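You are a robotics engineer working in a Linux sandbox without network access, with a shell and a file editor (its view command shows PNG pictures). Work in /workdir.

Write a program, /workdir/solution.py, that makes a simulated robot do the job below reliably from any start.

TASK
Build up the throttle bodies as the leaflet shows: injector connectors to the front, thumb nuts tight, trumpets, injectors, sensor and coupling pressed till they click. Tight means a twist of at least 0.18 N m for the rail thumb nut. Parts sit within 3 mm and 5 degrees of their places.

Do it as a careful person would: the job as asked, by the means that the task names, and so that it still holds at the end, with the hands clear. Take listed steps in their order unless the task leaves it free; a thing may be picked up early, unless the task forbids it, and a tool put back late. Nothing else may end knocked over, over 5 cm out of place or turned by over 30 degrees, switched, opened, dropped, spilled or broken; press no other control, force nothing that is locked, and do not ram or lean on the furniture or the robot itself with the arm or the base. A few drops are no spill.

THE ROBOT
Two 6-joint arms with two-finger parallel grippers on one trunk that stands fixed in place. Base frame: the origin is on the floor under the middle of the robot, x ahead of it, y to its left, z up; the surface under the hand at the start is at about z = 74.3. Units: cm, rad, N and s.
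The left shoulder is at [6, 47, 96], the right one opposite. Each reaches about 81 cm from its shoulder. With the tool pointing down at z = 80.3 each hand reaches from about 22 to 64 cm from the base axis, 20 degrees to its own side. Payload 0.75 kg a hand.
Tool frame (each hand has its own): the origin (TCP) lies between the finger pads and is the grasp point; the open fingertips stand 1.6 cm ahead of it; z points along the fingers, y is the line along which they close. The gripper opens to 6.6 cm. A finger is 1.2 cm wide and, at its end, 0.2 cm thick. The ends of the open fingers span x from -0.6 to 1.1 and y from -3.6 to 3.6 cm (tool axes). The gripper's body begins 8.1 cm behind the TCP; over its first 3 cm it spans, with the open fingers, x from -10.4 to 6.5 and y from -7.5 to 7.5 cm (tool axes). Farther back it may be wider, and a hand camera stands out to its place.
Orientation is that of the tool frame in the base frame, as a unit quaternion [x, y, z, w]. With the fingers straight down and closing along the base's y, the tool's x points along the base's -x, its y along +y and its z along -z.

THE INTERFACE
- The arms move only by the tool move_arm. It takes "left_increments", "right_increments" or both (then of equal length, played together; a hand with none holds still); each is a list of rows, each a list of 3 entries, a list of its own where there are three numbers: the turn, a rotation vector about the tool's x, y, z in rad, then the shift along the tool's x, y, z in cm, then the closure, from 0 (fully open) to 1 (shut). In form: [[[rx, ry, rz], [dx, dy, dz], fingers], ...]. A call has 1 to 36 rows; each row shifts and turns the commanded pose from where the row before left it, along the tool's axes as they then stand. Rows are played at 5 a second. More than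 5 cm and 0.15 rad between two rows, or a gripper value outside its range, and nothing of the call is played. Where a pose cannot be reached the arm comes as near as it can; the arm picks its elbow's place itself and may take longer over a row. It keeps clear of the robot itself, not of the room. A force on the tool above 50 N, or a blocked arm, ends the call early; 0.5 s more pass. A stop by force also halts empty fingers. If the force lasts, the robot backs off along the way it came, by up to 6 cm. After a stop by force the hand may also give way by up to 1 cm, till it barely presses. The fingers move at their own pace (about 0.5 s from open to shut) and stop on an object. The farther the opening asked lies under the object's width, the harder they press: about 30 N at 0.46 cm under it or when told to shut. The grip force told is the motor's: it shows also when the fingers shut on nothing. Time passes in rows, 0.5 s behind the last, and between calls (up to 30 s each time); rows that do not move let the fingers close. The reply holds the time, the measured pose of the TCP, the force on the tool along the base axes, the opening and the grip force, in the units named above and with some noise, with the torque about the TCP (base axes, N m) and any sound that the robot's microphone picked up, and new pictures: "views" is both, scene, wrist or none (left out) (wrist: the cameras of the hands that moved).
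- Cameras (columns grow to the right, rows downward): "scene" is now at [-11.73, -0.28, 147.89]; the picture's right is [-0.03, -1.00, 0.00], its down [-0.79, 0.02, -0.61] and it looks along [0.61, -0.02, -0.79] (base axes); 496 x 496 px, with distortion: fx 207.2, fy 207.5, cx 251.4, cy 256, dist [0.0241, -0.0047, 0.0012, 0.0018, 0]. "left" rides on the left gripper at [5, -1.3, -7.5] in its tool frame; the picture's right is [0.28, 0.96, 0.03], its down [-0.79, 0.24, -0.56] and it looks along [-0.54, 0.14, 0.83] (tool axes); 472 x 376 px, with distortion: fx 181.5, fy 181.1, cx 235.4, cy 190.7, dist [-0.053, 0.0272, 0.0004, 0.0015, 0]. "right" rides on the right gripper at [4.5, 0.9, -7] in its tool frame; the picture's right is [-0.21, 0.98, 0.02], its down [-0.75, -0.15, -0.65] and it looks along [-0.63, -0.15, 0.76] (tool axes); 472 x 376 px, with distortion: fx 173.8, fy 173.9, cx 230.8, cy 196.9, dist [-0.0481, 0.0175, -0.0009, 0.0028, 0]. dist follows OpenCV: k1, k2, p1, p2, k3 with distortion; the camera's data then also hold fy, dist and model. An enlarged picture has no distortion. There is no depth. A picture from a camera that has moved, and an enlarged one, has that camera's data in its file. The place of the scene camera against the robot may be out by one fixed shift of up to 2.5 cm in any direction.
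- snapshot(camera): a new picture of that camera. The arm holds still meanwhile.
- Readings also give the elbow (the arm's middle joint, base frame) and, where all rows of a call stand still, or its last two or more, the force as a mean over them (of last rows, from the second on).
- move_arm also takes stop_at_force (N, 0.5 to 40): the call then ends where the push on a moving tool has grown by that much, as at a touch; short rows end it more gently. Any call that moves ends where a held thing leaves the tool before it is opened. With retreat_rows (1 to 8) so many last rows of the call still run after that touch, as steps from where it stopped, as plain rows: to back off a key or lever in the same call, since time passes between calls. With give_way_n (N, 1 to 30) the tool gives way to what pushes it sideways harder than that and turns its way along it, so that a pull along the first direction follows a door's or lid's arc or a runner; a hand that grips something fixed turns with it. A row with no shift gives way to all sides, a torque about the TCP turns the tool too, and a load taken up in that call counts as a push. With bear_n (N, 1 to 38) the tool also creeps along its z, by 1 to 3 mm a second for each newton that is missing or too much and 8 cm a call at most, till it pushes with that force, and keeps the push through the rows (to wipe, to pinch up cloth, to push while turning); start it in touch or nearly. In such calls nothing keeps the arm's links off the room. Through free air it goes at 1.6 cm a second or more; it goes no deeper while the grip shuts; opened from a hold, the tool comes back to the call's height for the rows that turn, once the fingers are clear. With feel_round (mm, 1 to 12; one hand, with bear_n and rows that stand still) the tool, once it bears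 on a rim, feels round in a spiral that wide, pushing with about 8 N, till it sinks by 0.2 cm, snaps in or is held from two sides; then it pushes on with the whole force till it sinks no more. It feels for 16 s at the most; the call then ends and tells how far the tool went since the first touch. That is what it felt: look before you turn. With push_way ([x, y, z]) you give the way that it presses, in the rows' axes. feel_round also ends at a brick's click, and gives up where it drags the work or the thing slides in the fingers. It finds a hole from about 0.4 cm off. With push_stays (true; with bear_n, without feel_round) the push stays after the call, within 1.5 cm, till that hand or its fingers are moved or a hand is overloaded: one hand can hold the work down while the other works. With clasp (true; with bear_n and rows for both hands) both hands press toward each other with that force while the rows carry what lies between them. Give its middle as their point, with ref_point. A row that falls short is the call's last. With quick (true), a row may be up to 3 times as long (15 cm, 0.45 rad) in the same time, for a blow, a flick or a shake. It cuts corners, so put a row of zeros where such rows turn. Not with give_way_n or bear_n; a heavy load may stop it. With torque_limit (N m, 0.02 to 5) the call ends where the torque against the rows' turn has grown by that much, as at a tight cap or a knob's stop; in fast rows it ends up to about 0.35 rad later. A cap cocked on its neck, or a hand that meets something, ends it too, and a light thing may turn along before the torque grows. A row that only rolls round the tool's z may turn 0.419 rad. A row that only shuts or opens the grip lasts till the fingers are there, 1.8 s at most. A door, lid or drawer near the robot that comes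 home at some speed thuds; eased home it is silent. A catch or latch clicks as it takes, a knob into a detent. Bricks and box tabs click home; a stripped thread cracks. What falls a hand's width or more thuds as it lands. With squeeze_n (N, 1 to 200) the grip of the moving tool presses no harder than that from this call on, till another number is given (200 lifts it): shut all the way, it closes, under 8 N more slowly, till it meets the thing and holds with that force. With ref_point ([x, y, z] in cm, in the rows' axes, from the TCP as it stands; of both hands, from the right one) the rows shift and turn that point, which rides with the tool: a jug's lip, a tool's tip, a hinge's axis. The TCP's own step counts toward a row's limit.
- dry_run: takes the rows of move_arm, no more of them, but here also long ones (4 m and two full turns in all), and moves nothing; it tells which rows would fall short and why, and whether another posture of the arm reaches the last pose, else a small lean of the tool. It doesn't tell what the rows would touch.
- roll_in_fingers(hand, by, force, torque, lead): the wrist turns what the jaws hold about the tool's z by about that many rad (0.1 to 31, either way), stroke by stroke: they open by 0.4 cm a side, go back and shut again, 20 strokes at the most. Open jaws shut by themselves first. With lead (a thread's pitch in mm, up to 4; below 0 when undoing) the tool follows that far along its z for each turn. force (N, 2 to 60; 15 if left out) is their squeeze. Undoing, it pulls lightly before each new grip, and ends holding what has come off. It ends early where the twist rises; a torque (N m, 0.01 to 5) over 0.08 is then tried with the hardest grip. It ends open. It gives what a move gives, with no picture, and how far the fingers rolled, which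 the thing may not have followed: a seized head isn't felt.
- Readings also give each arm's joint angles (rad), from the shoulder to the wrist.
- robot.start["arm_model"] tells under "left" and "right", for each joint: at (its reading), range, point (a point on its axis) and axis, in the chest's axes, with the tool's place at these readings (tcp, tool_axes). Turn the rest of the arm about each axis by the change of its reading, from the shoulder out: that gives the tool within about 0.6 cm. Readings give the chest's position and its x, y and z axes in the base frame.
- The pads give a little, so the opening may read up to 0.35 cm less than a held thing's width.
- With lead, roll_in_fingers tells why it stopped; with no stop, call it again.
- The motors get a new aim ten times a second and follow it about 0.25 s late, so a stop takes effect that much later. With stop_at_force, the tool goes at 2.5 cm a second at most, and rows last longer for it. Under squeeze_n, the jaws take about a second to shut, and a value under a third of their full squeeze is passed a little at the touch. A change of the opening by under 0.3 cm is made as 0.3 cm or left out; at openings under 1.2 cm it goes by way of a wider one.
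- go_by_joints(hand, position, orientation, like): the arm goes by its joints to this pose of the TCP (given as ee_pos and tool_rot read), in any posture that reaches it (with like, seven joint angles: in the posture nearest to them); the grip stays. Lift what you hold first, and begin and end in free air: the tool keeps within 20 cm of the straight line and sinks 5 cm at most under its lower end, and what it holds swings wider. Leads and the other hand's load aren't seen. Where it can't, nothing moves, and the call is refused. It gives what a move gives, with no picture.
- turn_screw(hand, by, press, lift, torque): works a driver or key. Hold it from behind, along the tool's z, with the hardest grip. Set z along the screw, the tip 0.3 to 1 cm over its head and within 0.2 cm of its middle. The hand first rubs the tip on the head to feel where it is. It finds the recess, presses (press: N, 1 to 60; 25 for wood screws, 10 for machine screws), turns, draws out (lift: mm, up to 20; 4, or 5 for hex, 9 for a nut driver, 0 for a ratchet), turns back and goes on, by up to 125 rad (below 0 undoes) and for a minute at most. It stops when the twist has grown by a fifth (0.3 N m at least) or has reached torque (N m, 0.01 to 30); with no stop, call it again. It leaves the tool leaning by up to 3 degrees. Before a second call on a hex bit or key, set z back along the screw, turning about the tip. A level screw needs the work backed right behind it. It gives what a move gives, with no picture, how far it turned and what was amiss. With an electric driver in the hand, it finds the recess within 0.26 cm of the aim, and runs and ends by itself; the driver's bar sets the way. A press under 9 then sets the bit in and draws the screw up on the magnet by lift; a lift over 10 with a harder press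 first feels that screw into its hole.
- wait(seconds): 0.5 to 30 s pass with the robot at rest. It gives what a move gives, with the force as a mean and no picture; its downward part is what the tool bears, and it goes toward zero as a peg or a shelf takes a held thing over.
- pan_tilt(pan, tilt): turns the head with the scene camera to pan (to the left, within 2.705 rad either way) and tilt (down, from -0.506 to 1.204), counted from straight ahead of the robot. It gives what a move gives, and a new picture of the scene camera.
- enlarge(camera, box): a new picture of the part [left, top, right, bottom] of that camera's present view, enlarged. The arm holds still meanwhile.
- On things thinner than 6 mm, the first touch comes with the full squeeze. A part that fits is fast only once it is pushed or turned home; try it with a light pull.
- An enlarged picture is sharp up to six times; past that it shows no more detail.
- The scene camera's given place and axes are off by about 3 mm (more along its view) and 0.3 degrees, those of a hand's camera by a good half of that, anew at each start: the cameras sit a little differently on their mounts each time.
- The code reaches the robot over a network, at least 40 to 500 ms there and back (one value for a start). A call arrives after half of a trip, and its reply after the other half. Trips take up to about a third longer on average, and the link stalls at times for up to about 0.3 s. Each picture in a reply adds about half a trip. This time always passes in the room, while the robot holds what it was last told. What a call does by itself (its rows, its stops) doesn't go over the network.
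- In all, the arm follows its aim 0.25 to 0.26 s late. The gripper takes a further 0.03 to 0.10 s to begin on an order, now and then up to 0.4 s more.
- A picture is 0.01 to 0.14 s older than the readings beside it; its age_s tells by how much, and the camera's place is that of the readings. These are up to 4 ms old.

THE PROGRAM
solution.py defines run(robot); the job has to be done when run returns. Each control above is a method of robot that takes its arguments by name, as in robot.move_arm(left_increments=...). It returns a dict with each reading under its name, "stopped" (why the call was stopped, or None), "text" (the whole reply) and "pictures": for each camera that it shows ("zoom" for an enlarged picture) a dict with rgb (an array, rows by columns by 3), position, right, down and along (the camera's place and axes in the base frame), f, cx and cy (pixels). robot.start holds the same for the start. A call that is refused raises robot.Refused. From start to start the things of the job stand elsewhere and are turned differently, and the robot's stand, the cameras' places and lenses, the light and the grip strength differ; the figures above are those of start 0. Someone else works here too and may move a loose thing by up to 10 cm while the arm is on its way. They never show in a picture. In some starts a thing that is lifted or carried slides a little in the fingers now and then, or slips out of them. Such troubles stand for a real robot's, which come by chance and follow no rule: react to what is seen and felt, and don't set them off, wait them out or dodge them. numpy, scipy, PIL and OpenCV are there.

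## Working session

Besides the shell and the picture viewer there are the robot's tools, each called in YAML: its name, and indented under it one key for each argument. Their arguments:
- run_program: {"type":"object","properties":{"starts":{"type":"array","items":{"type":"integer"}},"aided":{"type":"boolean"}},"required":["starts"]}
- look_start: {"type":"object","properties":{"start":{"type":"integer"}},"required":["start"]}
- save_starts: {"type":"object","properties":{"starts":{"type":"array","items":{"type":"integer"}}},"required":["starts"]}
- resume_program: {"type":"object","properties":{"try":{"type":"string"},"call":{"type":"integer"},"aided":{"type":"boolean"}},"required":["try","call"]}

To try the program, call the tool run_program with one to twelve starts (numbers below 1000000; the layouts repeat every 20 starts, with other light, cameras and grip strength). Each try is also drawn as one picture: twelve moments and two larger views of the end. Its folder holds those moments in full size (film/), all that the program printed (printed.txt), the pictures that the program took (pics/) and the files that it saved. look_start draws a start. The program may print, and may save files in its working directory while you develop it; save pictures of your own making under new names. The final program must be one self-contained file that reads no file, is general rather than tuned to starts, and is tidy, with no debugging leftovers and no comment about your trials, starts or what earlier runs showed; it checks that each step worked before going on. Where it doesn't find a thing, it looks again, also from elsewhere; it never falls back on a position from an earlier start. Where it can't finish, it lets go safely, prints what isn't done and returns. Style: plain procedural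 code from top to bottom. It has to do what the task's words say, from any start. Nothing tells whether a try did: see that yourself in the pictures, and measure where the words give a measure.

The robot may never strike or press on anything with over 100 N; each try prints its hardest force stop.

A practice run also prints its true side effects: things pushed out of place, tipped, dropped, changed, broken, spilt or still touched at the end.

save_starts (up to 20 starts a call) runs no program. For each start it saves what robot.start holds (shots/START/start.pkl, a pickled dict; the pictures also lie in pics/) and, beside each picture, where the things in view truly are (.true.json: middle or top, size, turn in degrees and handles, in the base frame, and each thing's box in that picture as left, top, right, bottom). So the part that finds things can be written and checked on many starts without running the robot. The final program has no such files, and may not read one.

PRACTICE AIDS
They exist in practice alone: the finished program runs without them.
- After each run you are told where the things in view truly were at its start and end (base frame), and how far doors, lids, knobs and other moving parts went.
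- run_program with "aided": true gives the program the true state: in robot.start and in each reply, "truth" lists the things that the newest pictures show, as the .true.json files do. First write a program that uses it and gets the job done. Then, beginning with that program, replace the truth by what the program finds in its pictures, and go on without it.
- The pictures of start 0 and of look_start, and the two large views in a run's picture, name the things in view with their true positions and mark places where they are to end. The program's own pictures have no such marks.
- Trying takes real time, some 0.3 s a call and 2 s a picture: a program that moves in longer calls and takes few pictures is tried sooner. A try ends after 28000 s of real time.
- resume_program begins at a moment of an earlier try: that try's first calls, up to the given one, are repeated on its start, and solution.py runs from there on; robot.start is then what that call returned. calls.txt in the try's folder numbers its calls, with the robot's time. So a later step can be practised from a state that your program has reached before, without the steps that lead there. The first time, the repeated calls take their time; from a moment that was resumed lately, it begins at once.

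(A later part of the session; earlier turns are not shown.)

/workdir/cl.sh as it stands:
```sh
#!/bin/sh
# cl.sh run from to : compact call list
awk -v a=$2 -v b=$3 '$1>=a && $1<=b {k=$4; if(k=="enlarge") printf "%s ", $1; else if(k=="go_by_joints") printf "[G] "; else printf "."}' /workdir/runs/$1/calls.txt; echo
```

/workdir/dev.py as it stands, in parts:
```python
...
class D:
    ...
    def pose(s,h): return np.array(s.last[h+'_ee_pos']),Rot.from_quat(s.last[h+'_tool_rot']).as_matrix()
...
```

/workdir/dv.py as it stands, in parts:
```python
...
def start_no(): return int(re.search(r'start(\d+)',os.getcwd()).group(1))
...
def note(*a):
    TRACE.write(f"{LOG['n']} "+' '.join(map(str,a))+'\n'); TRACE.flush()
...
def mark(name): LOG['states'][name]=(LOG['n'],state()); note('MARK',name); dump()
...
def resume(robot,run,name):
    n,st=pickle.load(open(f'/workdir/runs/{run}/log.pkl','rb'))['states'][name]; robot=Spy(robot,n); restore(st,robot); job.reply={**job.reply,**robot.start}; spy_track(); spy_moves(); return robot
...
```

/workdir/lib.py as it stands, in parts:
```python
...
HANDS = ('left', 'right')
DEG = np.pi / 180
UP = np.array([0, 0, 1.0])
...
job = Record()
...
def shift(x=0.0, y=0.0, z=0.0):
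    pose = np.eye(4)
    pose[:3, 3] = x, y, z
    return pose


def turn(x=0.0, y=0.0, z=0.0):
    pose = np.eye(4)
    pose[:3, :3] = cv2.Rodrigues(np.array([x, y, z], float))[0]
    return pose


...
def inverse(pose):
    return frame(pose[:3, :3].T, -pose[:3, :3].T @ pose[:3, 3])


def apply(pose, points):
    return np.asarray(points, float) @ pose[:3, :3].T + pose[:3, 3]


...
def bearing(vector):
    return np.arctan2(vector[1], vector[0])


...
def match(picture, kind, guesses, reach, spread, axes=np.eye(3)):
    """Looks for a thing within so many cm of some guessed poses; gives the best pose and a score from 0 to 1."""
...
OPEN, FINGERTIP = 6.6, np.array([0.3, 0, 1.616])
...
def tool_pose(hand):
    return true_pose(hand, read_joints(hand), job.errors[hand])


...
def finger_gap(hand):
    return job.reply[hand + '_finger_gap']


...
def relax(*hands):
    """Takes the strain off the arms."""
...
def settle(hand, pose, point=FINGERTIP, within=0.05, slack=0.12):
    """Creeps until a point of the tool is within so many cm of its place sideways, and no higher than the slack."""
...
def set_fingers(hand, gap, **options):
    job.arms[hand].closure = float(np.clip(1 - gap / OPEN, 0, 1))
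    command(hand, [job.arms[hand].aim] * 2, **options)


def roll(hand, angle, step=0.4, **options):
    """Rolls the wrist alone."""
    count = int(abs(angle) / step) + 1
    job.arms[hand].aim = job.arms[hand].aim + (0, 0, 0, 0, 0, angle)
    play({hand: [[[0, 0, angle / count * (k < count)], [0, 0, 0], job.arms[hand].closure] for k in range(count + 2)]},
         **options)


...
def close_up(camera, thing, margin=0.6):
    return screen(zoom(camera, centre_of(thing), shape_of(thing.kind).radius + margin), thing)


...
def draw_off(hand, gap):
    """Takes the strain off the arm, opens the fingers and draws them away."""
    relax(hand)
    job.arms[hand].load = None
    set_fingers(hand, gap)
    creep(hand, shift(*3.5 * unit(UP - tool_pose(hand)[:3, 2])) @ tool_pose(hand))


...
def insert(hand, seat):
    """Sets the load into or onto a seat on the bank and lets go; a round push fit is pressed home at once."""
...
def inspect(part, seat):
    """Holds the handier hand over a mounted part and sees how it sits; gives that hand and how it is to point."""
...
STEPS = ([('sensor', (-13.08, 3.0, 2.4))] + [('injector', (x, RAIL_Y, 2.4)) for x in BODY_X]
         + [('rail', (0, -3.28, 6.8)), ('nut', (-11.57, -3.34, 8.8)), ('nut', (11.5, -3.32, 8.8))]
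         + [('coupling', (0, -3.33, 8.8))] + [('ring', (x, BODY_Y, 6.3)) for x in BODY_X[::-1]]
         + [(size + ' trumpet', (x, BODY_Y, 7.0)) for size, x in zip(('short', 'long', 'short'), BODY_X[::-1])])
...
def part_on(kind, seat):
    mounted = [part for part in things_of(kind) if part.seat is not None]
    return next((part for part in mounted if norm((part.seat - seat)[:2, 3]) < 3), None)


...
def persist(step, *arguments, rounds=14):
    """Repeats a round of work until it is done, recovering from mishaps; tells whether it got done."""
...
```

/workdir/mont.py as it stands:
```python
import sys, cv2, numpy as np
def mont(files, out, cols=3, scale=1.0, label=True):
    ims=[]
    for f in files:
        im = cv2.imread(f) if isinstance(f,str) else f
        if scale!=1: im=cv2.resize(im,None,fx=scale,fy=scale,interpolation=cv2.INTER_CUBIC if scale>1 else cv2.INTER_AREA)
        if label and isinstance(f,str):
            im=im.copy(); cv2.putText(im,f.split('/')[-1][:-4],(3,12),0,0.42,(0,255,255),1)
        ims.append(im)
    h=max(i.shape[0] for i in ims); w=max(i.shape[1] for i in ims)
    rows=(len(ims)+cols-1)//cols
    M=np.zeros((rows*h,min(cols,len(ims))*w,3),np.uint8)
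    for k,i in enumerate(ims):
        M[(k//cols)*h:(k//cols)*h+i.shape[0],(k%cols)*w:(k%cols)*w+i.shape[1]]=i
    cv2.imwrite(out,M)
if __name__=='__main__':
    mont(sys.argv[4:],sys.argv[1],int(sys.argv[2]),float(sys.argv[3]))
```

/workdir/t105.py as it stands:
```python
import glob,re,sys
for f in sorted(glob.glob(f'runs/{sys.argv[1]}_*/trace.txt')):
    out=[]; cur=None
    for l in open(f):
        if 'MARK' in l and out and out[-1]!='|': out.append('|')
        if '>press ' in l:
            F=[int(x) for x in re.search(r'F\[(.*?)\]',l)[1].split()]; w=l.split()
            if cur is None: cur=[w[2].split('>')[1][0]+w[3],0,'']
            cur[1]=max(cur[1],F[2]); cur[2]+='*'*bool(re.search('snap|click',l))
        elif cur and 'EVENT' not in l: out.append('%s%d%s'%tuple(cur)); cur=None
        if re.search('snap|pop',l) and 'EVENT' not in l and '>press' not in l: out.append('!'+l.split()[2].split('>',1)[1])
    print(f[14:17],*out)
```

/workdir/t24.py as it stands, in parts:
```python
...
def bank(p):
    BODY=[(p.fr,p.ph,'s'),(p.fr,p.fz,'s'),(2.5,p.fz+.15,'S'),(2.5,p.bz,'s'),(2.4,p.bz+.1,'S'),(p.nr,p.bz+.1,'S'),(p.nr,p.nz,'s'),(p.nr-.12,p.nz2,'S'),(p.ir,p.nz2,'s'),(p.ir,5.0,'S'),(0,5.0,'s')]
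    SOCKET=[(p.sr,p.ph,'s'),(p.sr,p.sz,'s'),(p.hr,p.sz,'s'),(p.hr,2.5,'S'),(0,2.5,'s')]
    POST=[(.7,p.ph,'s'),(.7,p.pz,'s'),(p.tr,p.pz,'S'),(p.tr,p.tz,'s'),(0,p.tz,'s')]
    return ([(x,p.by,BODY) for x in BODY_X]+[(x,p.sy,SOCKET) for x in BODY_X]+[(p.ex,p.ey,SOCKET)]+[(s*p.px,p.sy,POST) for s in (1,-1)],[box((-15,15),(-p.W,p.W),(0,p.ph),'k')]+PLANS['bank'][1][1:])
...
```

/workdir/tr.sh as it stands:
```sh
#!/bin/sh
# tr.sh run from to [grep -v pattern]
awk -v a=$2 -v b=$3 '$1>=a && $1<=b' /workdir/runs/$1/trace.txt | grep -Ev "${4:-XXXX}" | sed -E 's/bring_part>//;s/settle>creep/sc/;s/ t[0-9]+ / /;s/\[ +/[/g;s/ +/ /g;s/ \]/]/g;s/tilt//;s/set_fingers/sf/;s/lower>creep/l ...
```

```bash
cd /workdir && sed -n 1,150p src/b_shapes.py
```

```text
# ---------------------------------------------------------------- shapes
# A lathe is (x, y, profile); a profile point is (radius, height, colour of the stretch that ends there), and a
# capital colour marks a smooth point. A block is (eight corners, colour). Colours: k black, s silver or white,
# n brown, r red, o orange, a amber, y yellow, g green, b blue.

def box(xs, ys, zs, colour):
    return np.array(list(product(xs, ys, zs)), float), colour


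def make_shape(lathes=(), blocks=(), scale=1.0, mesh=0.25):
    """Samples the edges, the outlines and the skin of a body."""
    cones, edges, outline, skin, colours, hulls = [], [], [], [], [], []
    for x, y, profile in lathes:
        for k, (r1, z1, colour) in enumerate(profile):
            if r1 > 0 and colour.islower():
                edges += [(x + r1 * c, y + r1 * s, z1, -s, c, 0) for c, s in circle(r1, mesh / 3)]
            if k > 0:
                r0, z0 = profile[k - 1][:2]
                cones.append((x, y, r0, z0, r1, z1 + 1e-3 * (z0 == z1)))
                length = np.hypot(r1 - r0, z1 - z0)
                if z1 > z0:
                    outline += [(x, y, r0 + u * (r1 - r0), z0 + u * (z1 - z0), r1 - r0, z1 - z0)
                                for u in fractions(length, mesh / 3)]
                for u in fractions(length, mesh):
                    r = r0 + u * (r1 - r0)
                    skin += [(x + r * c, y + r * s, z0 + u * (z1 - z0)) for c, s in circle(r, mesh)]
                colours += [colour.lower()] * (len(skin) - len(colours))
    for corners, colour in blocks:
        hulls.append(np.unique(ConvexHull(corners * scale).equations.round(5), axis=0))
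        for axis in range(3):
            ends = np.moveaxis(corners.reshape(2, 2, 2, 3), axis, 0).reshape(2, 4, 3)
            for a, b in zip(*ends) if colour.islower() else ():
                edges += [(*(a + u * (b - a)), *(b - a)) for u in fractions(norm(b - a), mesh / 3)]
            for a, b, c, d in ends:
                for u in fractions(max(norm(b - a), norm(d - c)), mesh):
                    p, q = a + u * (b - a), c + u * (d - c)
                    skin += [p + v * (q - p) for v in fractions(norm(q - p), mesh)]
        colours += [colour] * (len(skin) - len(colours))
    edges, skin = np.array(edges) * scale, np.array(skin) * scale
    cloud = np.vstack([skin, edges[::3, :3]])
    centre = (cloud.min(0) + cloud.max(0)) / 2
    return Record(cones=np.reshape(cones, (-1, 6)) * scale, outline=np.reshape(outline, (-1, 6)) * scale, hulls=hulls,
                  edges=edges, skin=skin, colours=np.array(colours), cloud=cloud, centre=centre,
                  radius=norm(cloud - centre, axis=1).max(), mesh=mesh)


def fractions(length, mesh):
    count = max(1, round(length / mesh))
    return (np.arange(count) + 0.5) / count


def circle(radius, mesh):
    angles = 2 * np.pi * fractions(2 * np.pi * radius, mesh)
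    return np.c_[np.cos(angles), np.sin(angles)]


def trumpet(height, colour):
    smooth = colour.upper()
    return [(0, 0, [(2.05, 0, colour), (2.3, 0, colour), (2.3, height - 1.2, smooth), (2.42, height - 0.6, smooth),
                    (2.6, height - 0.2, smooth), (2.8, height - 0.2, colour), (2.8, height - 0.1, smooth),
                    (2.6, height, colour), (1.7, height - 1.0, smooth), (1.7, 1.0, colour), (2.05, 1.0, smooth),
                    (2.05, 0, smooth)])]


BODY_X, BODY_Y, RAIL_Y, STUD_X, SENSOR_XY = (7.5, 0, -7.5), 2.2, -3.4, (11.5, -11.5), (-13.0, 3.0)
BODY = [(2.68, 0.8, 's'), (2.68, 1.12, 's'), (2.5, 1.3, 'S'), (2.5, 6.22, 's'), (2.4, 6.32, 'S'), (1.98, 6.32, 'S'),
        (1.98, 7.87, 's'), (1.86, 8.0, 'S'), (1.62, 8.0, 's'), (1.62, 4.8, 'N'), (0, 4.8, 'y')]
SOCKET = [(1.21, 0.8, 's'), (1.21, 3.6, 's'), (0.42, 3.6, 's'), (0.42, 2.3, 'S'), (0, 2.3, 's')]
POST = [(0.7, 0.8, 's'), (0.7, 6.8, 's'), (0.25, 6.8, 'S'), (0.25, 10.4, 's'), (0, 10.4, 's')]
PLANS = {
    'bank': ([(x, BODY_Y, BODY) for x in BODY_X] + [(x, RAIL_Y, SOCKET) for x in BODY_X] + [(*SENSOR_XY, SOCKET)]
             + [(x, RAIL_Y, POST) for x in STUD_X],
             [box((-15, 15), (-5.96, 5.96), (0, 0.8), 'k'), box((10.8, 11.3), (0.2, 4.2), (2.7, 6.7), 'S')]
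             + [box((x - 0.94, x + 0.94), (-2.48, 0), (0.8, 3.0), 's') for x in BODY_X]
             + [box((x - 1.4, x + 1.4), (1.34, 3.06), (2.3, 3.1), 's') for x in (-3.75, 3.75)]),
    'rack': ([], [box((-9.6, 9.6), (-1.8, 1.8), (0.35, 1.8), 's'), box((-11, 11), (-1.7, 1.7), (0, 0.3), 'k')]),
    'sensor': ([(0, 0, [(0, 0, 's'), (0.33, 0, 's'), (0.33, 1.2, 'S'), (1.1, 1.2, 'k'), (1.1, 3.2, 'k'),
                        (0.9, 3.4, 'k'), (0.6, 3.4, 'k'), (0.6, 4.1, 'y'), (0.5, 4.2, 'y'), (0, 4.2, 'y')])], []),
    'injector': ([(0, 0, [(0, 0, 's'), (0.33, 0, 's'), (0.33, 1.2, 'S'), (0.8, 1.2, 's'), (0.8, 2.4, 's'),
                          (0.8, 4.1, 'g'), (0.7, 4.2, 'g'), (0.45, 4.2, 'g'), (0.45, 4.75, 's'), (0.45, 4.97, 'n'),
                          (0.45, 5.24, 's'), (0.3, 5.4, 's'), (0, 5.4, 's')])],
                 [box((-0.57, 0.57), (-1.9, -0.6), (2.83, 3.75), 'k')]),
    'rail': ([(0, 0, [(0.4, 2.0, 's'), (0.4, 3.1, 's'), (0.29, 3.2, 's'), (0, 3.2, 's')])]
             + [(x, 0, [(0.35, 2.01, 's'), (0, 2.01, 's')]) for x in STUD_X],
             [box((-12.78, 12.78), (-1, 1), (0, 2.0), 'r')]),
    'nut': ([(0, 0, [(0.33, 0, 'k'), (0.75, 0, 'k'), (0.75, 0.5, 'K'), (1.27, 0.5, 'k'), (1.27, 1.37, 'k'),
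                     (1.0, 1.5, 'k'), (0.33, 1.5, 'k'), (0.33, 0, 'K')])], []),
    'coupling': ([(0, 0, [(0, 0, 's'), (0.42, 0, 'k'), (0.9, 0, 's'), (0.9, 0.37, 's'), (0.9, 1.15, 'k'),
                          (0.9, 2.28, 's'), (0.79, 2.4, 's'), (0.54, 2.4, 's'), (0.54, 3.24, 'y'), (0.39, 3.4, 'y'),
                          (0, 3.4, 'y')])], []),
    'ring': ([(0, 0, [(2.03, 0, 'o'), (2.48, 0, 'o'), (2.48, 0.69, 'o'), (2.03, 0.69, 'o'), (2.03, 0, 'O')])], []),
    'short trumpet': (trumpet(4.0, 'b'), []),
    'long trumpet': (trumpet(6.2, 'a'), []),
}


def shape_of(kind):
    key = kind, round(job.scale, 4)
    if key not in job.shapes:
        mesh = 0.4 if kind in ('bank', 'rack') else 0.25 if kind == 'rail' or 'trumpet' in kind else 0.15
        job.shapes[key] = make_shape(*PLANS[kind], job.scale, mesh)
    return job.shapes[key]


def finger_shape(gap):
    """The tapered ends of the fingers, in the tool frame."""
    corners = np.array([(-1.83, 0.49, -3), (-0.16, 0.03, 1.616), (-1.83, 2.27, -3), (-0.16, 0.12, 1.616),
                        (1.7, 0.49, -3), (0.82, 0.03, 1.616), (1.7, 2.27, -3), (0.82, 0.12, 1.616)])
    key = 'fingers', round(gap, 2)
    if key not in job.shapes:
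        job.shapes[key] = make_shape([], [((corners + (0, gap / 2, 0)) * (1, side, 1), 'k') for side in (1, -1)])
    return job.shapes[key]


def hidden(shape, points, eye):
    """Which of the points the shape hides from the eye, all in the shape's frame."""
    ray, length = unit(eye - points), norm(eye - points, axis=1)
    x, y, r0, z0, r1, z1 = shape.cones.T
    px, py, pz = points[:, :1] - x, points[:, 1:2] - y, points[:, 2:] - z0
    slope = (r1 - r0) / (z1 - z0)
    radius, growth = r0 - 0.004 + slope * pz, slope * ray[:, 2:]
    a = ray[:, :1] ** 2 + ray[:, 1:2] ** 2 - growth ** 2 + 1e-12
    b = px * ray[:, :1] + py * ray[:, 1:2] - radius * growth
    disc = b * b - a * (px * px + py * py - radius ** 2)
    covered = np.zeros(len(points), bool)
    for sign in (1, -1):
        far = (sign * np.sqrt(np.maximum(disc, 0)) - b) / a
        along = (pz + far * ray[:, 2:]) / (z1 - z0)
        covered |= ((disc > 0) & (far > 0.06) & (far < length[:, None]) & (along > 0) & (along < 1)).any(1)
    for planes in shape.hulls:
        rate = ray @ planes[:, :3].T + 1e-12
        far = -(points @ planes[:, :3].T + planes[:, 3] + 0.005) / rate
        enter, leave = np.where(rate < 0, far, -1e9).max(1), np.where(rate > 0, far, 1e9).min(1)
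        covered |= (leave > enter) & (leave > 0.03) & (enter < length)
    return covered


def contour(shape, eye, stride):
    """Points and tangents of a shape's edges and of the outline that it shows to the eye."""
    x, y, r, z, dr, dz = shape.outline[::stride].T
    lean = (r + dr / dz * (eye[2] - z)) / np.hypot(eye[0] - x, eye[1] - y)
    parts = [shape.edges[::stride]]
    for side in (1, -1):
        angle = np.arctan2(eye[1] - y, eye[0] - x) + side * np.arccos(np.clip(lean, -1, 1))
        c, s = np.cos(angle), np.sin(angle)
        parts.append(np.c_[x + r * c, y + r * s, z, dr * c, dr * s, dz][abs(lean) < 1])
    parts = np.vstack(parts)
    return parts[:, :3], unit(parts[:, 3:])
```

```bash
cd /workdir && python3 t105.py 063 | cut -c1-200 | head -14; grep -n "MARK [012]$" runs/063_start347/trace.txt
cat > solution.py <<'E'
import sys; sys.path.insert(0,'/workdir')
from dv import *
def run(robot):
    robot=resume(robot,f'063_start{start_no()}','2')
    kind,place=STEPS[3]; seat=shift(*np.array(place)*job.scale); job.fastened=False; job.stuck=False
    job.surveyed=getattr(job,'surveyed',None)
    for h in HANDS: job.arms[h].offsets=getattr(job.arms[h],'offsets',[])
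    for _ in range(4):
        if part_on(kind,seat) is None: lib.persist(lib.mount,kind,seat,rounds=1)
    part=part_on(kind,seat)
    hand,axes=lib.inspect(part,seat); arm=job.arms[hand]
    mark('x')
    for mode in ('soft','two','hard'):
      for height in (4.75,4.45):
        for off in (0,0.2,-0.2,0.4,-0.4):
            if job.fastened: break
            tips=shift(*apply(job.bank.pose@seat,height*job.scale*UP)+off*axes[:3,1])
            arm.closure=1-2.4/OPEN
            lib.settle(hand,shift(z=1.5)@tips@axes,within=0.1,slack=0.3); lib.settle(hand,tips@axes,within=0.1)
            p,q=lib.match(close_up(hand,part,1.2),kind,[part.pose],0.6,[0.2,0.2,0.3,0.04,0.04,0.15]); part.pose=p
            rel=apply(inverse(tool_pose(hand))@p,4.9*job.scale*UP); a=tool_pose(hand)
            y0=np.degrees(bearing((inverse(job.bank.pose)@p)[:,0]))
            lib.set_fingers(hand,0,squeeze_n=200 if mode=='hard' else 4)
            g=finger_gap(hand); f=job.reply[hand+'_gripper_force']; c1=job.fastened
            if mode=='two': lib.set_fingers(hand,0,squeeze_n=200)
            m=(tool_pose(hand)-a)[:3,3]; c2=job.fastened
            ang=(12 if y0>0 else -12)*DEG
            lib.roll(hand,ang)
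            p,q=lib.match(close_up(hand,part,1.2),kind,[part.pose@turn(z=-ang*k) for k in(1,0.5,0)],0.6,[0.2,0.2,0.3,0.04,0.04,0.15]); part.pose=p
            y1=np.degrees(bearing((inverse(job.bank.pose)@p)[:,0]))
            note('TRIAL',mode,height,off,'rel',rel,'gap',g,f,'m',m,'yaw %.1f>%.1f'%(y0,y1),c1,c2,job.fastened)
            lib.relax(hand); lib.set_fingers(hand,2.4,squeeze_n=200); lib.roll(hand,-ang)
    lib.draw_off(hand,2.4)
    lib.persist(lib.stand_back,rounds=3)
E
```

```text
314 il28* | pr19* | pr17* | pl17* | il23* | ir13 pl20* | ir23 pr29* | ir23 pr37 pr43 pr37 pr31* |
315 il9* | pr14* | pr11* | pl13* | il30* | ir17* | ir24* | ir22* |
317 il36 pl27* | pr20* | pr18* | pr21* | il17 pr27* | ir18 pl4 ir11 pl29* | ir17 pr37 pr31* | ir19 pr39 pr41 pr26* |
340 !lower>creep | pr22* | pr15* | pl21* | il18 pr28* | ir13 pl33* | ir13 pr28* | ir13 pr29* |
341 il18* | pr25* | pr21* | pr23* | il27* | ir31* | ir35* | ir23* |
342 il28* | pr6* !draw_off>relax pr4* | pr8* | pl5* | il23* | ir21* | ir20* | ir16* |
343 il26* | pr27* | pr17* | pl22* | il20* | ir18 pl42 pl28* | ir16 pr35 pr37 pr24* | ir21 pr20* |
344 il32* | pr22* | pr9* | pl18* | il25 pr25* | ir12* | !lower>creep | !lower>creep |
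345 il24* | pr13* | !grip>set_fingers | pl4* | il27* | ir15* | ir22* | ir14* |
346 il28* | pr16* | pr8* | pl20* | ir21* | ir24* | ir25* | ir26* |
347 !lower>creep | pr8* | pr16* | !push_home>set_fingers pl9 | el25 | il39 pr28* | ir21* | ir20* | ir21 pr39 pr24* |
348 il15* | pr7* | pr9* | pl4* | il17 pr29* | ir12 pl39 pl35 pl26* | ir13 pr14* | ir13 pr27* |
266:278 MARK 0
362:356 MARK 1
428:423 MARK 2
```

resume_program:
  try: "063_start345"
  call: 350

```text
start 345: the program ran to its end; ended at 939 s after 285 calls; force stops 0; side effects: none; picture: runs/067_start345/film.png
truly, at the start (base frame, cm): trumpet seal ring middle [61.6, -19.0, 75.1]; trumpet seal ring middle [64.2, -34.8, 75.1]; trumpet seal ring middle [26.6, -36.1, 75.1]; fuel rail middle [29.7, 32.7, 76.3], turned -99.0 degrees; short intake trumpet middle [51.1, -48.5, 76.6], turned 68.0 degrees; green injector middle [56.0, 28.0, 77.9], turned -90.0 degrees; long intake trumpet middle [53.7, -29.4, 77.7], turned 101.0 degrees; green injector middle [56.0, 23.4, 77.9], turned -90.0 degrees; short intake trumpet middle [56.7, -38.5, 76.6], turned 77.0 degrees; green injector middle [56.0, 18.9, 77.9], turned -90.0 degrees; air pressure sensor middle [56.5, 32.6, 77.3], turned -90.0 degrees; fuel coupling middle [34.1, 12.2, 76.4], turned 98.0 degrees; rail thumb nut middle [48.7, 27.9, 75.4], turned 77.0 degrees; rail thumb nut middle [38.3, 24.7, 75.4], turned 91.0 degrees; throttle body bank middle [48.7, -5.1, 79.7], turned -126.0 degrees
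truly, at the end (base frame, cm): trumpet seal ring middle [61.6, -19.0, 75.1]; trumpet seal ring middle [64.2, -34.8, 75.1]; trumpet seal ring middle [26.6, -36.1, 75.1]; fuel rail middle [29.7, 32.7, 76.3], turned -99.0 degrees; short intake trumpet middle [51.1, -48.5, 76.6], turned 68.0 degrees; green injector middle [27.4, 1.8, 79.6], turned -105.0 degrees; long intake trumpet middle [53.7, -29.4, 77.7], turned 101.0 degrees; green injector middle [27.1, -5.4, 79.6], turned -117.0 degrees; short intake trumpet middle [56.7, -38.5, 76.6], turned 77.0 degrees; green injector middle [26.7, -12.8, 79.6], turned -91.0 degrees; air pressure sensor middle [34.2, 6.7, 79.0], turned -31.0 degrees; fuel coupling middle [37.3, 18.2, 76.4], turned 98.0 degrees; rail thumb nut middle [48.7, 27.9, 75.4], turned 77.0 degrees; rail thumb nut middle [38.3, 24.7, 75.4], turned 91.0 degrees
```

```bash
cd /workdir && grep -E "TRIAL|SITS|EVENT" runs/067_start345/trace.txt | cut -c1-170
```

```text
381 SITS injector [-7.06 -3.23  2.53] [-0.3  0.1] 1.0
391 TRIAL soft 4.75 0 rel [0.31 0.03 1.07] gap 0.73 21.5 m [ 0.03 -0.01 -0.01] yaw 0.4>-11.0 False False False
406 TRIAL soft 4.75 0.2 rel [ 0.24 -0.08  1.15] gap 0.81 3.6 m [-0.04  0.06 -0.04] yaw -10.2>1.2 False False False
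419 TRIAL soft 4.75 -0.2 rel [0.34 0.21 1.19] gap 0.81 5.5 m [ 0.02 -0.01 -0.02] yaw 2.1>-10.5 False False False
431 TRIAL soft 4.75 0.4 rel [ 0.23 -0.32  1.37] gap 0.81 5.0 m [-0.09  0.09 -0.18] yaw -10.9>-1.1 False False False
444 TRIAL soft 4.75 -0.4 rel [0.32 0.37 1.15] gap 0.84 3.6 m [ 0.1  -0.   -0.07] yaw -2.3>9.8 False False False
458 TRIAL soft 4.45 0 rel [0.38 0.02 0.78] gap 0.81 2.8 m [-0.04 -0.02  0.09] yaw 20.0>8.3 False False False
469 TRIAL soft 4.45 0.2 rel [ 0.31 -0.15  1.04] gap 0.81 5.6 m [ 0.02 -0.02 -0.05] yaw 8.1>-4.6 False False False
486 TRIAL soft 4.45 -0.2 rel [0.33 0.21 1.05] gap 0.84 5.7 m [ 0.02 -0.03 -0.15] yaw -0.4>10.3 False False False
500 TRIAL soft 4.45 0.4 rel [ 0.22 -0.3   0.97] gap 0.81 5.8 m [-0.16  0.01  0.01] yaw 11.8>0.8 False False False
512 TRIAL soft 4.45 -0.4 rel [0.33 0.52 0.91] gap 0.76 16.4 m [ 0.35  0.02 -0.06] yaw 1.4>-1.1 False False False
525 TRIAL two 4.75 0 rel [ 0.32 -0.04  1.28] gap 0.81 3.3 m [-0.01  0.03 -0.03] yaw -1.5>10.0 False False False
537 TRIAL two 4.75 0.2 rel [ 0.25 -0.21  1.36] gap 0.78 5.2 m [-0.02 -0.01 -0.03] yaw 10.0>-1.6 False False False
549 TRIAL two 4.75 -0.2 rel [0.4 0.2 1.1] gap 0.78 6.2 m [ 0.05 -0.14  0.01] yaw 1.9>-9.5 False False False
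561 TRIAL two 4.75 0.4 rel [ 0.34 -0.3   1.05] gap 0.78 5.7 m [-0.03  0.08  0.  ] yaw -9.7>1.7 False False False
574 TRIAL two 4.75 -0.4 rel [0.27 0.42 1.14] gap 0.84 3.8 m [0.17 0.09 0.01] yaw 1.6>-3.4 False False False
588 TRIAL two 4.45 0 rel [0.36 0.01 0.82] gap 0.76 14.9 m [ 0.02  0.15 -0.08] yaw -3.7>3.6 False False False
599 TRIAL two 4.45 0.2 rel [ 0.29 -0.11  0.79] gap 0.81 5.4 m [ 0.1   0.02 -0.05] yaw 18.6>7.4 False False False
609 TRIAL two 4.45 -0.2 rel [0.4  0.23 1.04] gap 0.78 18.3 m [ 0.1   0.05 -0.11] yaw 8.2>1.7 False False False
627 TRIAL two 4.45 0.4 rel [ 0.29 -0.42  1.09] gap 0.81 4.3 m [-0.05  0.16 -0.18] yaw 1.1>-12.7 False False False
628 EVENT move_arm {'heard': 'snap'} 
```

```bash
cd /workdir && ./tr.sh 067_start345 519 526 | cut -c1-130; ./tr.sh 063_start348 1066 1098 | cut -c1-130; for r in runs/063_* runs/054_*; do awk '/MARK 10/{on=1} on && /push_home>draw_off/{print}' $r/trace.txt | sed -E 's/\[ +/[/g;s/ +/ /g' | awk -v r=${r#runs/} '{printf "%s%s %s %s|", ($3~/relax/?"\n" r " " $1 " ":""), $8, $(NF-2), $(NF-3)}' ; done | cut -c1-150
```

```text
519 sc l - p[-7.15 -3.11 6.83] [-1.4 -0.5] yaw165.7 F[-2 4 1] gap2.35 g0.0 T0.01 
520 sc l - p[-7.04 -3.13 6.75] [-1.4 0.] yaw165.8 F[1 -1 1] gap2.35 g0.0 T0.01 
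521 SEE - l injector [0.08 0.03 0.12 1.22 2.1 -0.41] q 0.79
522 sf l - p[-7.08 -3.14 6.72] [-1.5 0.1] yaw166.0 F[1 -1 2] gap0.81 g3.3 T-0.01 
523 sf l - p[-7.08 -3.14 6.72] [-1.5 0.1] yaw166.0 F[1 -1 2] gap0.81 g3.5 T-0.02 
524 roll l - p[-7.06 -3.23 6.72] [-1.4 0.] yaw177.4 F[-1 3 2] gap0.81 g3.0 T0.0 
525 SEE - l injector [-0.08 -0.03 -0.03 -0. -0.4 -0.52] q 0.81
525 TRIAL two 4.75 0 rel [0.32 -0.04 1.28] gap 0.81 3.3 m [-0.01 0.03 -0.03] yaw -1.5>10.0 False False False
526 relax l - p[-7.1 -3.24 6.72] [-1.5 -0.] yaw177.6 F[-1 4 -1] gap0.81 g3.5 T0.02 
1066 insert>press r long trumpet p[-0.16 2.18 6.63] [-0.7 -0.1] yaw149.8 F[2 4 9] gap4.76 g27.8 T0.02 
1067 insert>press r long trumpet p[-0.14 2.17 6.55] [-0.8 -0.1] yaw149.8 F[-3 -6 11] gap4.73 g27.3 T0.01 
1068 insert>press r long trumpet p[-0.05 2.06 6.07] [-1.1 0.3] yaw149.7 F[0 0 13] gap4.65 g25.0 T0.01 
1069 insert>press r long trumpet p[0.22 1.88 5.18] [-1.9 0.8] yaw149.7 F[-1 -2 11] gap4.48 g26.3 T0.0 
1070 insert>press r long trumpet p[0.11 2.01 5.54] [-1.9 0.6] yaw149.7 F[-2 -4 -5] gap4.48 g25.4 T0.05 
1071 insert>draw_off>relax r long trumpet p[0.07 2.01 5.54] [-1.8 0.6] yaw149.3 F[-1 -2 -1] gap4.48 g25.2 T0.03 
1072 insert>draw_off>sf r - p[-0.23 2.07 9.65] [-0.4 -1.] yaw-46.2 F[-4 -7 -2] gap6.58 g0.1 T-0.01 
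1073 insert>draw_off>creep r - p[-0.3 2.13 12.69] [-1.5 0.2] yaw-46.2 F[3 4 -3] gap6.58 g0.0 T-0.03 
1074 inspect>hover>travel r - p[0.11 2.04 16.74] [-2.1 2.3] yaw-33.5 F[2 3 4] gap5.46 g0.1 T-0.01 
1075 SEE see_bank r bank [0.02 -0.01 0.02 0.05 0.03 0.04] q 0.62
1076 SEE inspect r long trumpet [-0.02 -0.02 -1.34 1.45 -0.34 -0.24] q 0.82
1076 SITS long trumpet [-0.05 2.07 6.8] [-0.4 0.2] 149.5
1077 bear_on_bell>sc r - p[0.06 1.87 12.91] [0.1 0.2] yaw-33.1 F[-2 -5 1] gap3.98 g0.0 T0.03 
1078 bear_on_bell>sc r - p[-0.03 2.06 12.84] [0. 0.9] yaw-33.0 F[-1 -4 2] gap3.98 g0.0 T-0.01 
1079 bear_on_bell>lo r - p[-0.15 2.06 12.43] [-0. 1.] yaw-33.2 F[-3 -7 0] gap3.98 g0.1 T-0.01 
1080 bear_on_bell>lo r - p[-0.17 2.04 12.27] [-0.1 0.8] yaw-33.0 F[-1 -4 3] gap3.98 g0.2 T-0.01 
1081 bear_on_bell>lo r - p[-0.19 2.02 12.23] [-0.1 0.6] yaw-33.0 F[-3 -4 6] gap3.98 g0.0 T0.0 
1082 bear_on_bell>lo r - p[-0.18 1.98 12.2] [-0.1 0.5] yaw-32.9 F[-6 -6 6] gap3.95 g0.1 T-0.03 
1083 push_home>bear_on_bell>relax r - p[-0.26 2.09 12.47] [-0.1 0.7] yaw-33.3 F[-5 -8 -3] gap3.98 g0.0 T0.01 
1084 push_home>press r - p[-0.27 2.09 12.49] [-0.2 0.7] yaw-33.3 F[-2 -3 1] gap3.98 g0.0 T0.03 
1085 push_home>press r - p[-0.22 2.07 12.25] [-0.2 0.2] yaw-33.2 F[-2 -4 2] gap3.98 g0.7 T-0.02 
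1086 push_home>press r - p[-0.36 2. 12.15] [-0.4 0.5] yaw-33.2 F[0 4 10] gap3.92 g0.0 T0.03 
1087 EVENT move_arm {'heard': 'snap'} 
1087 push_home>press r - p[-0.26 2.08 12.15] [-0.3 0.3] yaw-33.4 F[-2 -4 14] gap3.95 g0.0 T-0.01 snap
1088 push_home>press r - p[-0.26 2.14 12.33] [-0.2 0.4] yaw-33.6 F[-4 -9 -3] gap3.98 g0.1 T0.03 
1089 push_home>draw_off>relax r - p[-0.34 2.19 12.37] [-0.4 0.5] yaw-33.7 F[2 3 0] gap3.98 g0.0 T0.0 
1090 push_home>draw_off>sf r - p[-0.33 2.21 12.37] [-0.4 0.5] yaw-34.0 F[-1 -1 -1] gap3.16 g0.1 T0.02 
1091 push_home>draw_off>creep r - p[-0.2 2.12 15.32] [-1.6 1.4] yaw-34.1 F[0 0 -6] gap3.16 g0.2 T0.01 
1091 MARK 12
1093 survey>park>travel r - p[56.74 2.71 26.49] [0.3 1.1] yaw-113.5 F[1 0 5] gap3.16 g0.0 T-0.01 
1096 SEE bank_in s bank [0.66 -0.04 -0.01 0. -0.01 -0.39] q 0.66
1097 pick>grip>travel r - p[38.3 18.47 7.7] [-0.2 1.4] yaw-77.7 F[3 1 4] gap6.58 g0.0 T-0.06 
1098 SEE see_loose r short trumpet [-0.37 0.02 0.03 -0.38 0.77 -0.11] q 0.9

063_start314 947 10.67] gap4.13 -2]|10.67] gap3.22 -1]|14.56] gap3.22 -1]|
063_start314 1023 12.6 gap4.17 1]|12.62] gap3.15 1]|15.5 gap3.15 -3]|
063_start314 1105 10.53] gap4.09 0]|10.61] gap3.22 3]|13.5 gap3.18 -4]|
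063_start314 1158 10.47] gap4.03 5]|10.58] gap3.22 4]|13.58] gap3.22 -4]|
063_start314 1182 10.61] gap4.06 5]|10.68] gap3.04 2]|13.78] gap3.04 -4]|
063_start314 1206 10.52] gap4.13 2]|10.55] gap3.22 0]|13.71] gap3.22 -4]|
063_start317 983 7.81] gap4.01 0]|7.81] gap3.22 -1]|11.04] gap3.22 -2]|
063_start317 1060 10.3 gap4.01 1]|10.34] gap3.22 0]|14. gap3.22 -3]|
063_start317 1131 13.08] gap4.0 2]|13.13] gap3.19 1]|16.65] gap3.19 -2]|
063_start317 1153 12.97] gap4.0 -3]|12.97] gap3.19 -2]|16.08] gap3.19 -2]|
063_start317 1283 11. gap4.07 2]|11.04] gap3.17 0]|14.34] gap3.17 -4]|
063_start317 1330 10.85] gap4.01 2]|10.93] gap3.17 4]|14.3 gap3.17 -2]|
063_start317 1364 10.84] gap4.05 2]|10.84] gap3.26 0]|14.21] gap3.26 -4]|
063_start340 919 10.76] gap4.1 0]|10.76] gap3.2 1]|13.59] gap3.2 -1]|
063_start340 988 12.86] gap4.18 3]|12.64] gap3.17 1]|16.43] gap3.17 -1]|
063_start340 1056 10.58] gap4.0 4]|10.58] gap3.28 0]|14.18] gap3.28 -2]|
063_start343 1003 10.59] gap4.03 4]|10.69] gap3.23 1]|14.4 gap3.23 -4]|
063_start343 1032 10.29] gap3.84 3]|10.3 gap3.23 -1]|14.04] gap3.23 -2]|
063_start343 1113 12.51] gap3.99 4]|12.58] gap3.19 0]|16.18] gap3.19 -4]|
063_start343 1137 12.4 gap3.99 -2]|12.45] gap3.19 -2]|15.93] gap3.19 -3]|
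063_start343 1161 12.4 gap3.99 4]|12.44] gap3.19 0]|15.88] gap3.19 -4]|
063_start343 1226 10.33] gap4.07 4]|10.33] gap3.27 1]|13.93] gap3.27 -1]|
063_start347 1164 10.45] gap3.96 2]|10.48] gap3.17 0]|13.9 gap3.17 -2]|
063_start347 1189 10.3 gap3.96 2]|10.33] gap3.17 -1]|13.69] gap3.17 -2]|
063_start348 969 10.36] gap3.95 4]|10.36] gap3.16 1]|13.5 gap3.16 -4]|
063_start348 1004 10.3 gap3.95 5]|10.41] gap3.16 1]|13.59] gap3.16 -4]|
063_start348 1026 9.93] gap3.7 -1]|9.92] gap3.25 -3]|9.96] gap3.25 -11]|
063_start348 1089 12.37] gap3.98 0]|12.37] gap3.16 -1]|15.32] gap3.16 -6]|
063_start348 1149 9.87] gap3.64 4]|9.89] gap3.25 1]|13.12] gap3.25 -5]|
054_start262 1072 10.51] gap4.13 -1]|10.51] gap3.23 0]|14.08] gap3.23 -2]|
054_start262 1123 12.36] gap3.94 2]|12.36] gap3.23 -1]|15.89] gap3.23 -2]|
054_start262 1179 10.51] gap4.08 0]|10.53] gap3.18 0]|13.9 gap3.18 -4]|
054_start267 1140 10.42] gap3.89 4]|10.31] gap3.19 0]|13.62] gap3.19 -4]|
054_start267 1191 12.37] gap3.96 0]|12.38] gap3.17 0]|15.3 gap3.17 -4]|
054_start268 962 10.35] gap3.94 0]|10.36] gap3.22 -1]|13.42] gap3.22 -3]|
054_start268 1012 12.11] gap3.88 2]|12.14] gap3.16 -2]|15.53] gap3.16 -2]|
054_start268 1060 10.14] gap3.91 4]|10.2 gap3.19 1]|13.46] gap3.19 -3]|
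054_start270 911 10.27] gap3.91 1]|10.3 gap3.21 -1]|13.67] gap3.21 -5]|
054_start270 958 12.52] gap4.0 -2]|12.53] gap3.21 -3]|15.86] gap3.21 -2]|
054_start270 1005 10.14] gap3.77 5]|10.14] gap3.28 0]|13.47] gap3.28 -4]|
054_start273 1125 9.9 gap3.67 5]|9.96] gap3.19 5]|13.38] gap3.16 -4]|
054_start273 1150 9.87] gap3.72 5]|9.96] gap3.23 5]|13.22] gap3.22 -4]|
054_start273 1175 9.96] gap3.81 3]|10.01] gap3.23 4]|13.06] gap3.21 -4]|
054_start273 1193 9.99] gap3.92 2]|10. gap3.22 1]|13.49] gap3.22 -2]|
054_start273 1243 11.98] gap3.91 1]|12. gap3.21 0]|15.1 gap3.21 -2]|
054_start273 1295 10.07] gap3.91 6]|10.11] gap3.21 1]|13.28] gap3.21 -2]|
054_start276 1069 10.38] gap4.0 1]|10.38] gap3.22 0]|13.49] gap3.22 -4]|
054_start276 1120 12.27] gap4.06 4]|12.25] gap3.16 1]|15.79] gap3.16 -2]|
054_start276 1176 10.48] gap4.0 4]|10.46] gap3.19 0]|14.17] gap3.19 -2]|
054_start277 996 10.71] gap3.94 4]|10.82] gap3.27 2]|13.96] gap3.24 -4]|
054_start277 1015 10.8 gap4.05 -1]|10.8 gap3.24 -2]|14.01] gap3.24 -4]|
054_start277 1073 12.95] gap4.1 4]|12.99] gap3.21 1]|16.31] gap3.21 -2]|
054_start277 1121 10.75] gap4.08 3]|10.73] gap3.19 1]|14.12] gap3.19 -3]|
054_start285 854 10.34] gap4.08 3]|10.26] gap3.17 1]|14.18] gap3.17 -1]|
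054_start285 907 12.49] gap4.0 3]|12.49] gap3.2 0]|15.59] gap3.2 -4]|
054_start285 960 10.27] gap4.0 3]|10.28] gap3.2 -2]|13.5 gap3.2 -3]|
054_start286 1152 9.98] gap3.83 3]|10.01] gap3.25 3]|13.37] gap3.22 -3]|
054_start286 1174 10.17] gap3.8 0]|10.19] gap3.22 2]|13.36] gap3.22 -3]|
054_start286 1193 10.03] gap3.86 2]|10.09] gap3.16 0]|13.13] gap3.16 -4]|
054_start286 1238 11.78] gap3.92 1]|11.83] gap3.22 0]|14.97] gap3.22 -3]|
054_start286 1295 9.38] gap3.54 1]|9.38] gap3.19 -2]|9.88] gap3.13 -22]|
054_start291 953 10.08] gap3.83 3]|10.04] gap3.22 1]|13.37] gap3.22 -5]|
054_start291 1007 11.91] gap3.85 0]|11.91] gap3.17 -1]|14.97] gap3.17 -3]|
054_start291 1075 9.92] gap3.91 -2]|9.92] gap3.2 -1]|13.27] gap3.2 -5]|
```

```bash
cd /workdir && ./tr.sh 063_start348 1006 1034 | cut -c1-130; ./tr.sh 054_start286 1280 1302 | cut -c1-130;  ./cl.sh 063_start348 1005 1034
```

```text
1006 push_home>draw_off>creep l - p[-6.93 1.99 13.59] [1.5 3.2] yaw-151.2 F[2 -2 -4] gap3.16 g0.1 T-0.02 
1007 inspect>hover>travel l - p[-7.32 1.92 14.85] [2. 2.6] yaw-150.5 F[0 -2 3] gap5.46 g0.1 T0.01 
1008 SEE see_bank l bank [-0.07 0.02 -0.01 -0.05 -0.02 0.01] q 0.63
1009 SEE inspect l short trumpet [0.01 0.09 -1.14 -0.04 0.15 0.03] q 0.69
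1009 SITS short trumpet [-7.1 2.08 7.01] [-0.1 0.8] 119.5
1010 bear_on_bell>sc l - p[-7.3 1.91 10.85] [0. 1.] yaw-150.3 F[-4 5 0] gap3.95 g0.0 T-0.04 
1011 bear_on_bell>sc l - p[-7.07 2.1 11.21] [1. 1.7] yaw-150.4 F[6 -11 -1] gap3.95 g0.1 T0.02 
1012 bear_on_bell>lo l - p[-6.97 2.12 11.09] [1.5 1.3] yaw-150.1 F[0 -2 2] gap3.95 g0.1 T-0.01 
1013 bear_on_bell>lo l - p[-7.05 2.21 10.82] [1. 1.7] yaw-150.2 F[0 -2 3] gap3.95 g0.0 T0.0 
1014 bear_on_bell>lo l - p[-7.22 2.12 10.4] [0.1 1.3] yaw-150.7 F[-2 3 1] gap3.95 g0.1 T0.01 
1015 bear_on_bell>lo l - p[-7.17 2.09 10.33] [0.3 1.2] yaw-150.4 F[-4 8 5] gap3.95 g0.3 T-0.05 
1016 bear_on_bell>lo l - p[-7.15 2.1 10.31] [0.6 1.] yaw-150.5 F[-5 7 8] gap3.95 g0.2 T-0.02 
1017 push_home>bear_on_bell>relax l - p[-7.08 2.06 10.33] [0.5 1.3] yaw-150.6 F[3 -6 5] gap3.95 g0.0 T-0.02 
1018 push_home>press l - p[-7.08 2.03 10.32] [0.4 1.6] yaw-150.7 F[2 -2 6] gap3.95 g0.0 T0.03 
1019 push_home>press l - p[-7.12 2.01 10.32] [0.2 1.6] yaw-150.7 F[-3 4 7] gap3.95 g0.0 T-0.01 
1020 push_home>press l - p[-7.13 2.02 10.31] [0.2 1.6] yaw-150.7 F[-2 2 9] gap3.95 g0.1 T0.03 
1021 push_home>press l - p[-7.17 2.03 10.24] [0.2 1.6] yaw-150.8 F[2 -4 14] gap3.95 g0.1 T0.0 
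1022 push_home>press l - p[-7.25 1.98 10.21] [0.1 1.1] yaw-150.8 F[-4 5 17] gap3.92 g0.0 T0.01 
1023 push_home>press l - p[-7.23 1.99 10.2] [-0.1 1.2] yaw-150.8 F[-5 7 21] gap3.92 g0.0 T-0.03 
1024 EVENT move_arm {'heard': 'snap'} 
1024 push_home>press l - p[-7.09 2.19 9.9] [0. 1.4] yaw-150.8 F[1 -3 26] gap3.67 g0.1 T-0.05 snap
1025 push_home>press l - p[-7.19 2.06 9.92] [-0.4 1.5] yaw-151.2 F[-4 7 -7] gap3.7 g0.0 T-0.07 
1026 push_home>draw_off>relax l - p[-7.19 2.07 9.93] [-0.7 1.8] yaw-151.5 F[-3 4 -1] gap3.7 g0.0 T0.03 
1027 push_home>draw_off>sf l - p[-7.25 2.05 9.92] [-0.9 1.7] yaw-151.9 F[-4 6 -3] gap3.25 g0.3 T-0.06 
1028 push_home>draw_off>creep l - p[-7.68 1.67 9.96] [-2.1 1.3] yaw-151.6 F[13 -24 -11] gap3.25 g0.3 T0.06 
1028 MARK 11
1029 EVENT move_arm {'heard': 'thud'} 
1030 survey>park>travel l - p[-64.72 6.09 26.29] [0.2 1.9] yaw-70.9 F[0 0 3] gap3.25 g0.1 T0.01 
1033 SEE bank_in s bank [0.38 -2.07 -0. -0.01 -0.02 2.09] q 0.47
1034 SEE identify bank [31.1 -1.6 78.6] up 1.0 q 0.56
1280 EVENT move_arm {'stops so far': '1, the hardest at 56 N'} 
1280 push_home>sc r - p[7.08 1.8 10.4] [0.3 0.3] yaw-33.9 F[-1 0 2] gap3.86 g0.0 T0.02 
1281 EVENT move_arm {'stops so far': '1, the hardest at 56 N'} 
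1281 push_home>sc r - p[7.09 1.81 10.29] [0.5 0.1] yaw-33.9 F[-2 -4 1] gap3.86 g0.1 T0.0 
1282 EVENT move_arm {'stops so far': '1, the hardest at 56 N'} 
1282 push_home>sc r - p[6.87 2.14 10.34] [-0.5 0.7] yaw-33.4 F[6 8 -2] gap3.86 g0.0 T0.07 
1283 EVENT move_arm {'stops so far': '1, the hardest at 56 N'} 
1283 push_home>lo r - p[6.89 2.15 10.2] [-0.2 1.1] yaw-33.9 F[-2 -2 1] gap3.86 g0.0 T-0.03 
1284 EVENT move_arm {'stops so far': '1, the hardest at 56 N'} 
1284 push_home>lo r - p[6.97 2.04 9.92] [0.2 0.5] yaw-33.8 F[-1 -2 4] gap3.89 g0.1 T0.09 
1285 EVENT move_arm {'stops so far': '1, the hardest at 56 N'} 
1285 push_home>lo r - p[6.86 2.13 9.9] [-0.2 0.4] yaw-33.8 F[0 -2 9] gap3.89 g0.1 T0.04 
1286 EVENT move_arm {'stops so far': '1, the hardest at 56 N'} 
1286 push_home>press r - p[6.91 2.21 9.83] [-0.1 0.6] yaw-33.8 F[-2 -5 12] gap3.83 g0.1 T0.02 
1287 EVENT move_arm {'stops so far': '1, the hardest at 56 N'} 
1287 push_home>press r - p[6.93 2.25 9.81] [-0.1 0.7] yaw-33.7 F[0 -2 16] gap3.8 g0.0 T0.08 
1288 EVENT move_arm {'stops so far': '1, the hardest at 56 N'} 
1288 push_home>press r - p[6.99 2.3 9.75] [-0.1 0.9] yaw-33.5 F[-2 -4 19] gap3.77 g0.0 T0.02 
1289 EVENT move_arm {'stops so far': '1, the hardest at 56 N'} 
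1289 push_home>press r - p[7.01 2.31 9.72] [-0.2 0.5] yaw-33.4 F[0 -3 22] gap3.77 g0.0 T0.07 
1290 EVENT move_arm {'stops so far': '1, the hardest at 56 N'} 
1290 push_home>press r - p[7.04 2.31 9.71] [-0.2 0.5] yaw-33.4 F[-2 -5 24] gap3.77 g0.1 T0.09 
1291 EVENT move_arm {'stops so far': '1, the hardest at 56 N'} 
1291 push_home>press r - p[7.04 2.34 9.71] [0.2 0.8] yaw-33.4 F[-2 -5 28] gap3.74 g0.1 T0.07 
1292 EVENT move_arm {'stops so far': '1, the hardest at 56 N'} 
1292 push_home>press r - p[7.03 2.35 9.69] [0.2 0.9] yaw-33.2 F[-3 -6 31] gap3.74 g0.1 T0.12 
1293 EVENT move_arm {'heard': 'snap', 'stops so far': '1, the hardest at 56 N'} 
1293 push_home>press r - p[6.98 2.17 9.34] [0.1 0.2] yaw-33.0 F[0 0 33] gap3.54 g0.1 T0.24 snap
1294 EVENT move_arm {'stops so far': '1, the hardest at 56 N'} 
1294 push_home>press r - p[6.95 2.16 9.38] [0.1 0.1] yaw-33.1 F[-1 -5 6] gap3.54 g0.0 T0.19 
1295 EVENT move_arm {'stops so far': '1, the hardest at 56 N'} 
1295 push_home>draw_off>relax r - p[6.94 2.16 9.38] [0. 0.1] yaw-33.1 F[-3 -4 1] gap3.54 g0.0 T0.04 
1296 EVENT move_arm {'stops so far': '1, the hardest at 56 N'} 
1296 push_home>draw_off>sf r - p[7.02 2.3 9.38] [0.2 0.4] yaw-33.2 F[-1 -3 -2] gap3.19 g0.1 T0.04 
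1297 EVENT move_arm {'stops so far': '1, the hardest at 56 N'} 
1297 push_home>draw_off>creep r - p[7.22 1.47 9.88] [0.7 -1.3] yaw-34.0 F[8 13 -22] gap3.13 g0.2 T-0.2 
1297 MARK 13
1298 EVENT move_arm {'stops so far': '2, the hardest at 56 N', 'stopped in row 7 (right hand)': 'the arm was blocked (hand on some
1298 stand_back>park>travel r - p[7.87 0.91 13.59] [5.9 -5.3] yaw-34.3 F[3 -2 -6] gap3.25 g1.7 T-0.1 
1298 PRINT Trying again: a move was stopped: stopped in row 7 (right hand): the arm was blocked (hand on something outside); the c
1299 EVENT go_by_joints {'stops so far': '2, the hardest at 56 N'} 
1300 EVENT move_arm {'stops so far': '2, the hardest at 56 N'} 
1300 recover>relax r - p[7.93 0.87 13.55] [6. -5.4] yaw-34.4 F[1 -2 -12] gap3.22 g0.8 T-0.04 
1301 EVENT move_arm {'stops so far': '2, the hardest at 56 N'} 
1301 recover>sf r - p[7.62 0.65 13.55] [5.9 -5.3] yaw-33.6 F[2 2 -12] gap4.73 g0.1 T0.05 
1302 EVENT move_arm {'stops so far': '2, the hardest at 56 N'} 
1302 recover>glide r - p[7.72 0.21 14.81] [7.2 -6.5] yaw-33.3 F[2 4 -23] gap4.73 g0.1 T-0.12 
...1008 1009 .....................1031 1032 1033 1034 
```

```bash
cd /workdir && grep -n "set_fingers(.*=" src/*.py; cat > solution.py <<'E'
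import sys; sys.path.insert(0,'/workdir')
from dv import *
def run(robot):
    robot=resume(robot,f'063_start{start_no()}','2')
    kind,place=STEPS[3]; seat=shift(*np.array(place)*job.scale); job.fastened=False; job.stuck=False
    job.surveyed=getattr(job,'surveyed',None)
    for h in HANDS: job.arms[h].offsets=getattr(job.arms[h],'offsets',[])
    for _ in range(4):
        if part_on(kind,seat) is None: lib.persist(lib.mount,kind,seat,rounds=1)
    part=part_on(kind,seat)
    hand,axes=lib.inspect(part,seat); arm=job.arms[hand]
    mark('x')
    for first,second in ((0,40),(0,28),(0,20),(0,199),(0.35,200),(0.35,40),(0,40),(0,28)):
            off=0;height=4.75
            tips=shift(*apply(job.bank.pose@seat,height*job.scale*UP)+off*axes[:3,1])
            arm.closure=1-2.4/OPEN
            if tool_pose(hand)[2,3]>tips[2,3]+3: lib.settle(hand,shift(z=1.5)@tips@axes,within=0.1,slack=0.3)
            lib.settle(hand,tips@axes,within=0.1)
            lib.set_fingers(hand,first,squeeze_n=4); out=[finger_gap(hand),job.reply[hand+'_gripper_force']]
            lib.roll(hand,0.05); out+=[finger_gap(hand),job.reply[hand+'_gripper_force']]
            lib.set_fingers(hand,0,squeeze_n=second); out+=[finger_gap(hand),job.reply[hand+'_gripper_force']]
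            lib.roll(hand,-0.05); out+=[finger_gap(hand),job.reply[hand+'_gripper_force']]
            note('TRIAL',first,second,out,job.fastened)
            lib.set_fingers(hand,2.4,squeeze_n=200)
    lib.set_fingers(hand,0,squeeze_n=200); note('TRIAL full',finger_gap(hand),job.reply[hand+'_gripper_force'],job.fastened)
    lib.draw_off(hand,2.4)
    lib.persist(lib.stand_back,rounds=3)
E
```

```text
src/h_handle.py:83:    set_fingers(hand, data.width * job.scale if part.kind == 'ring' else 0)
```

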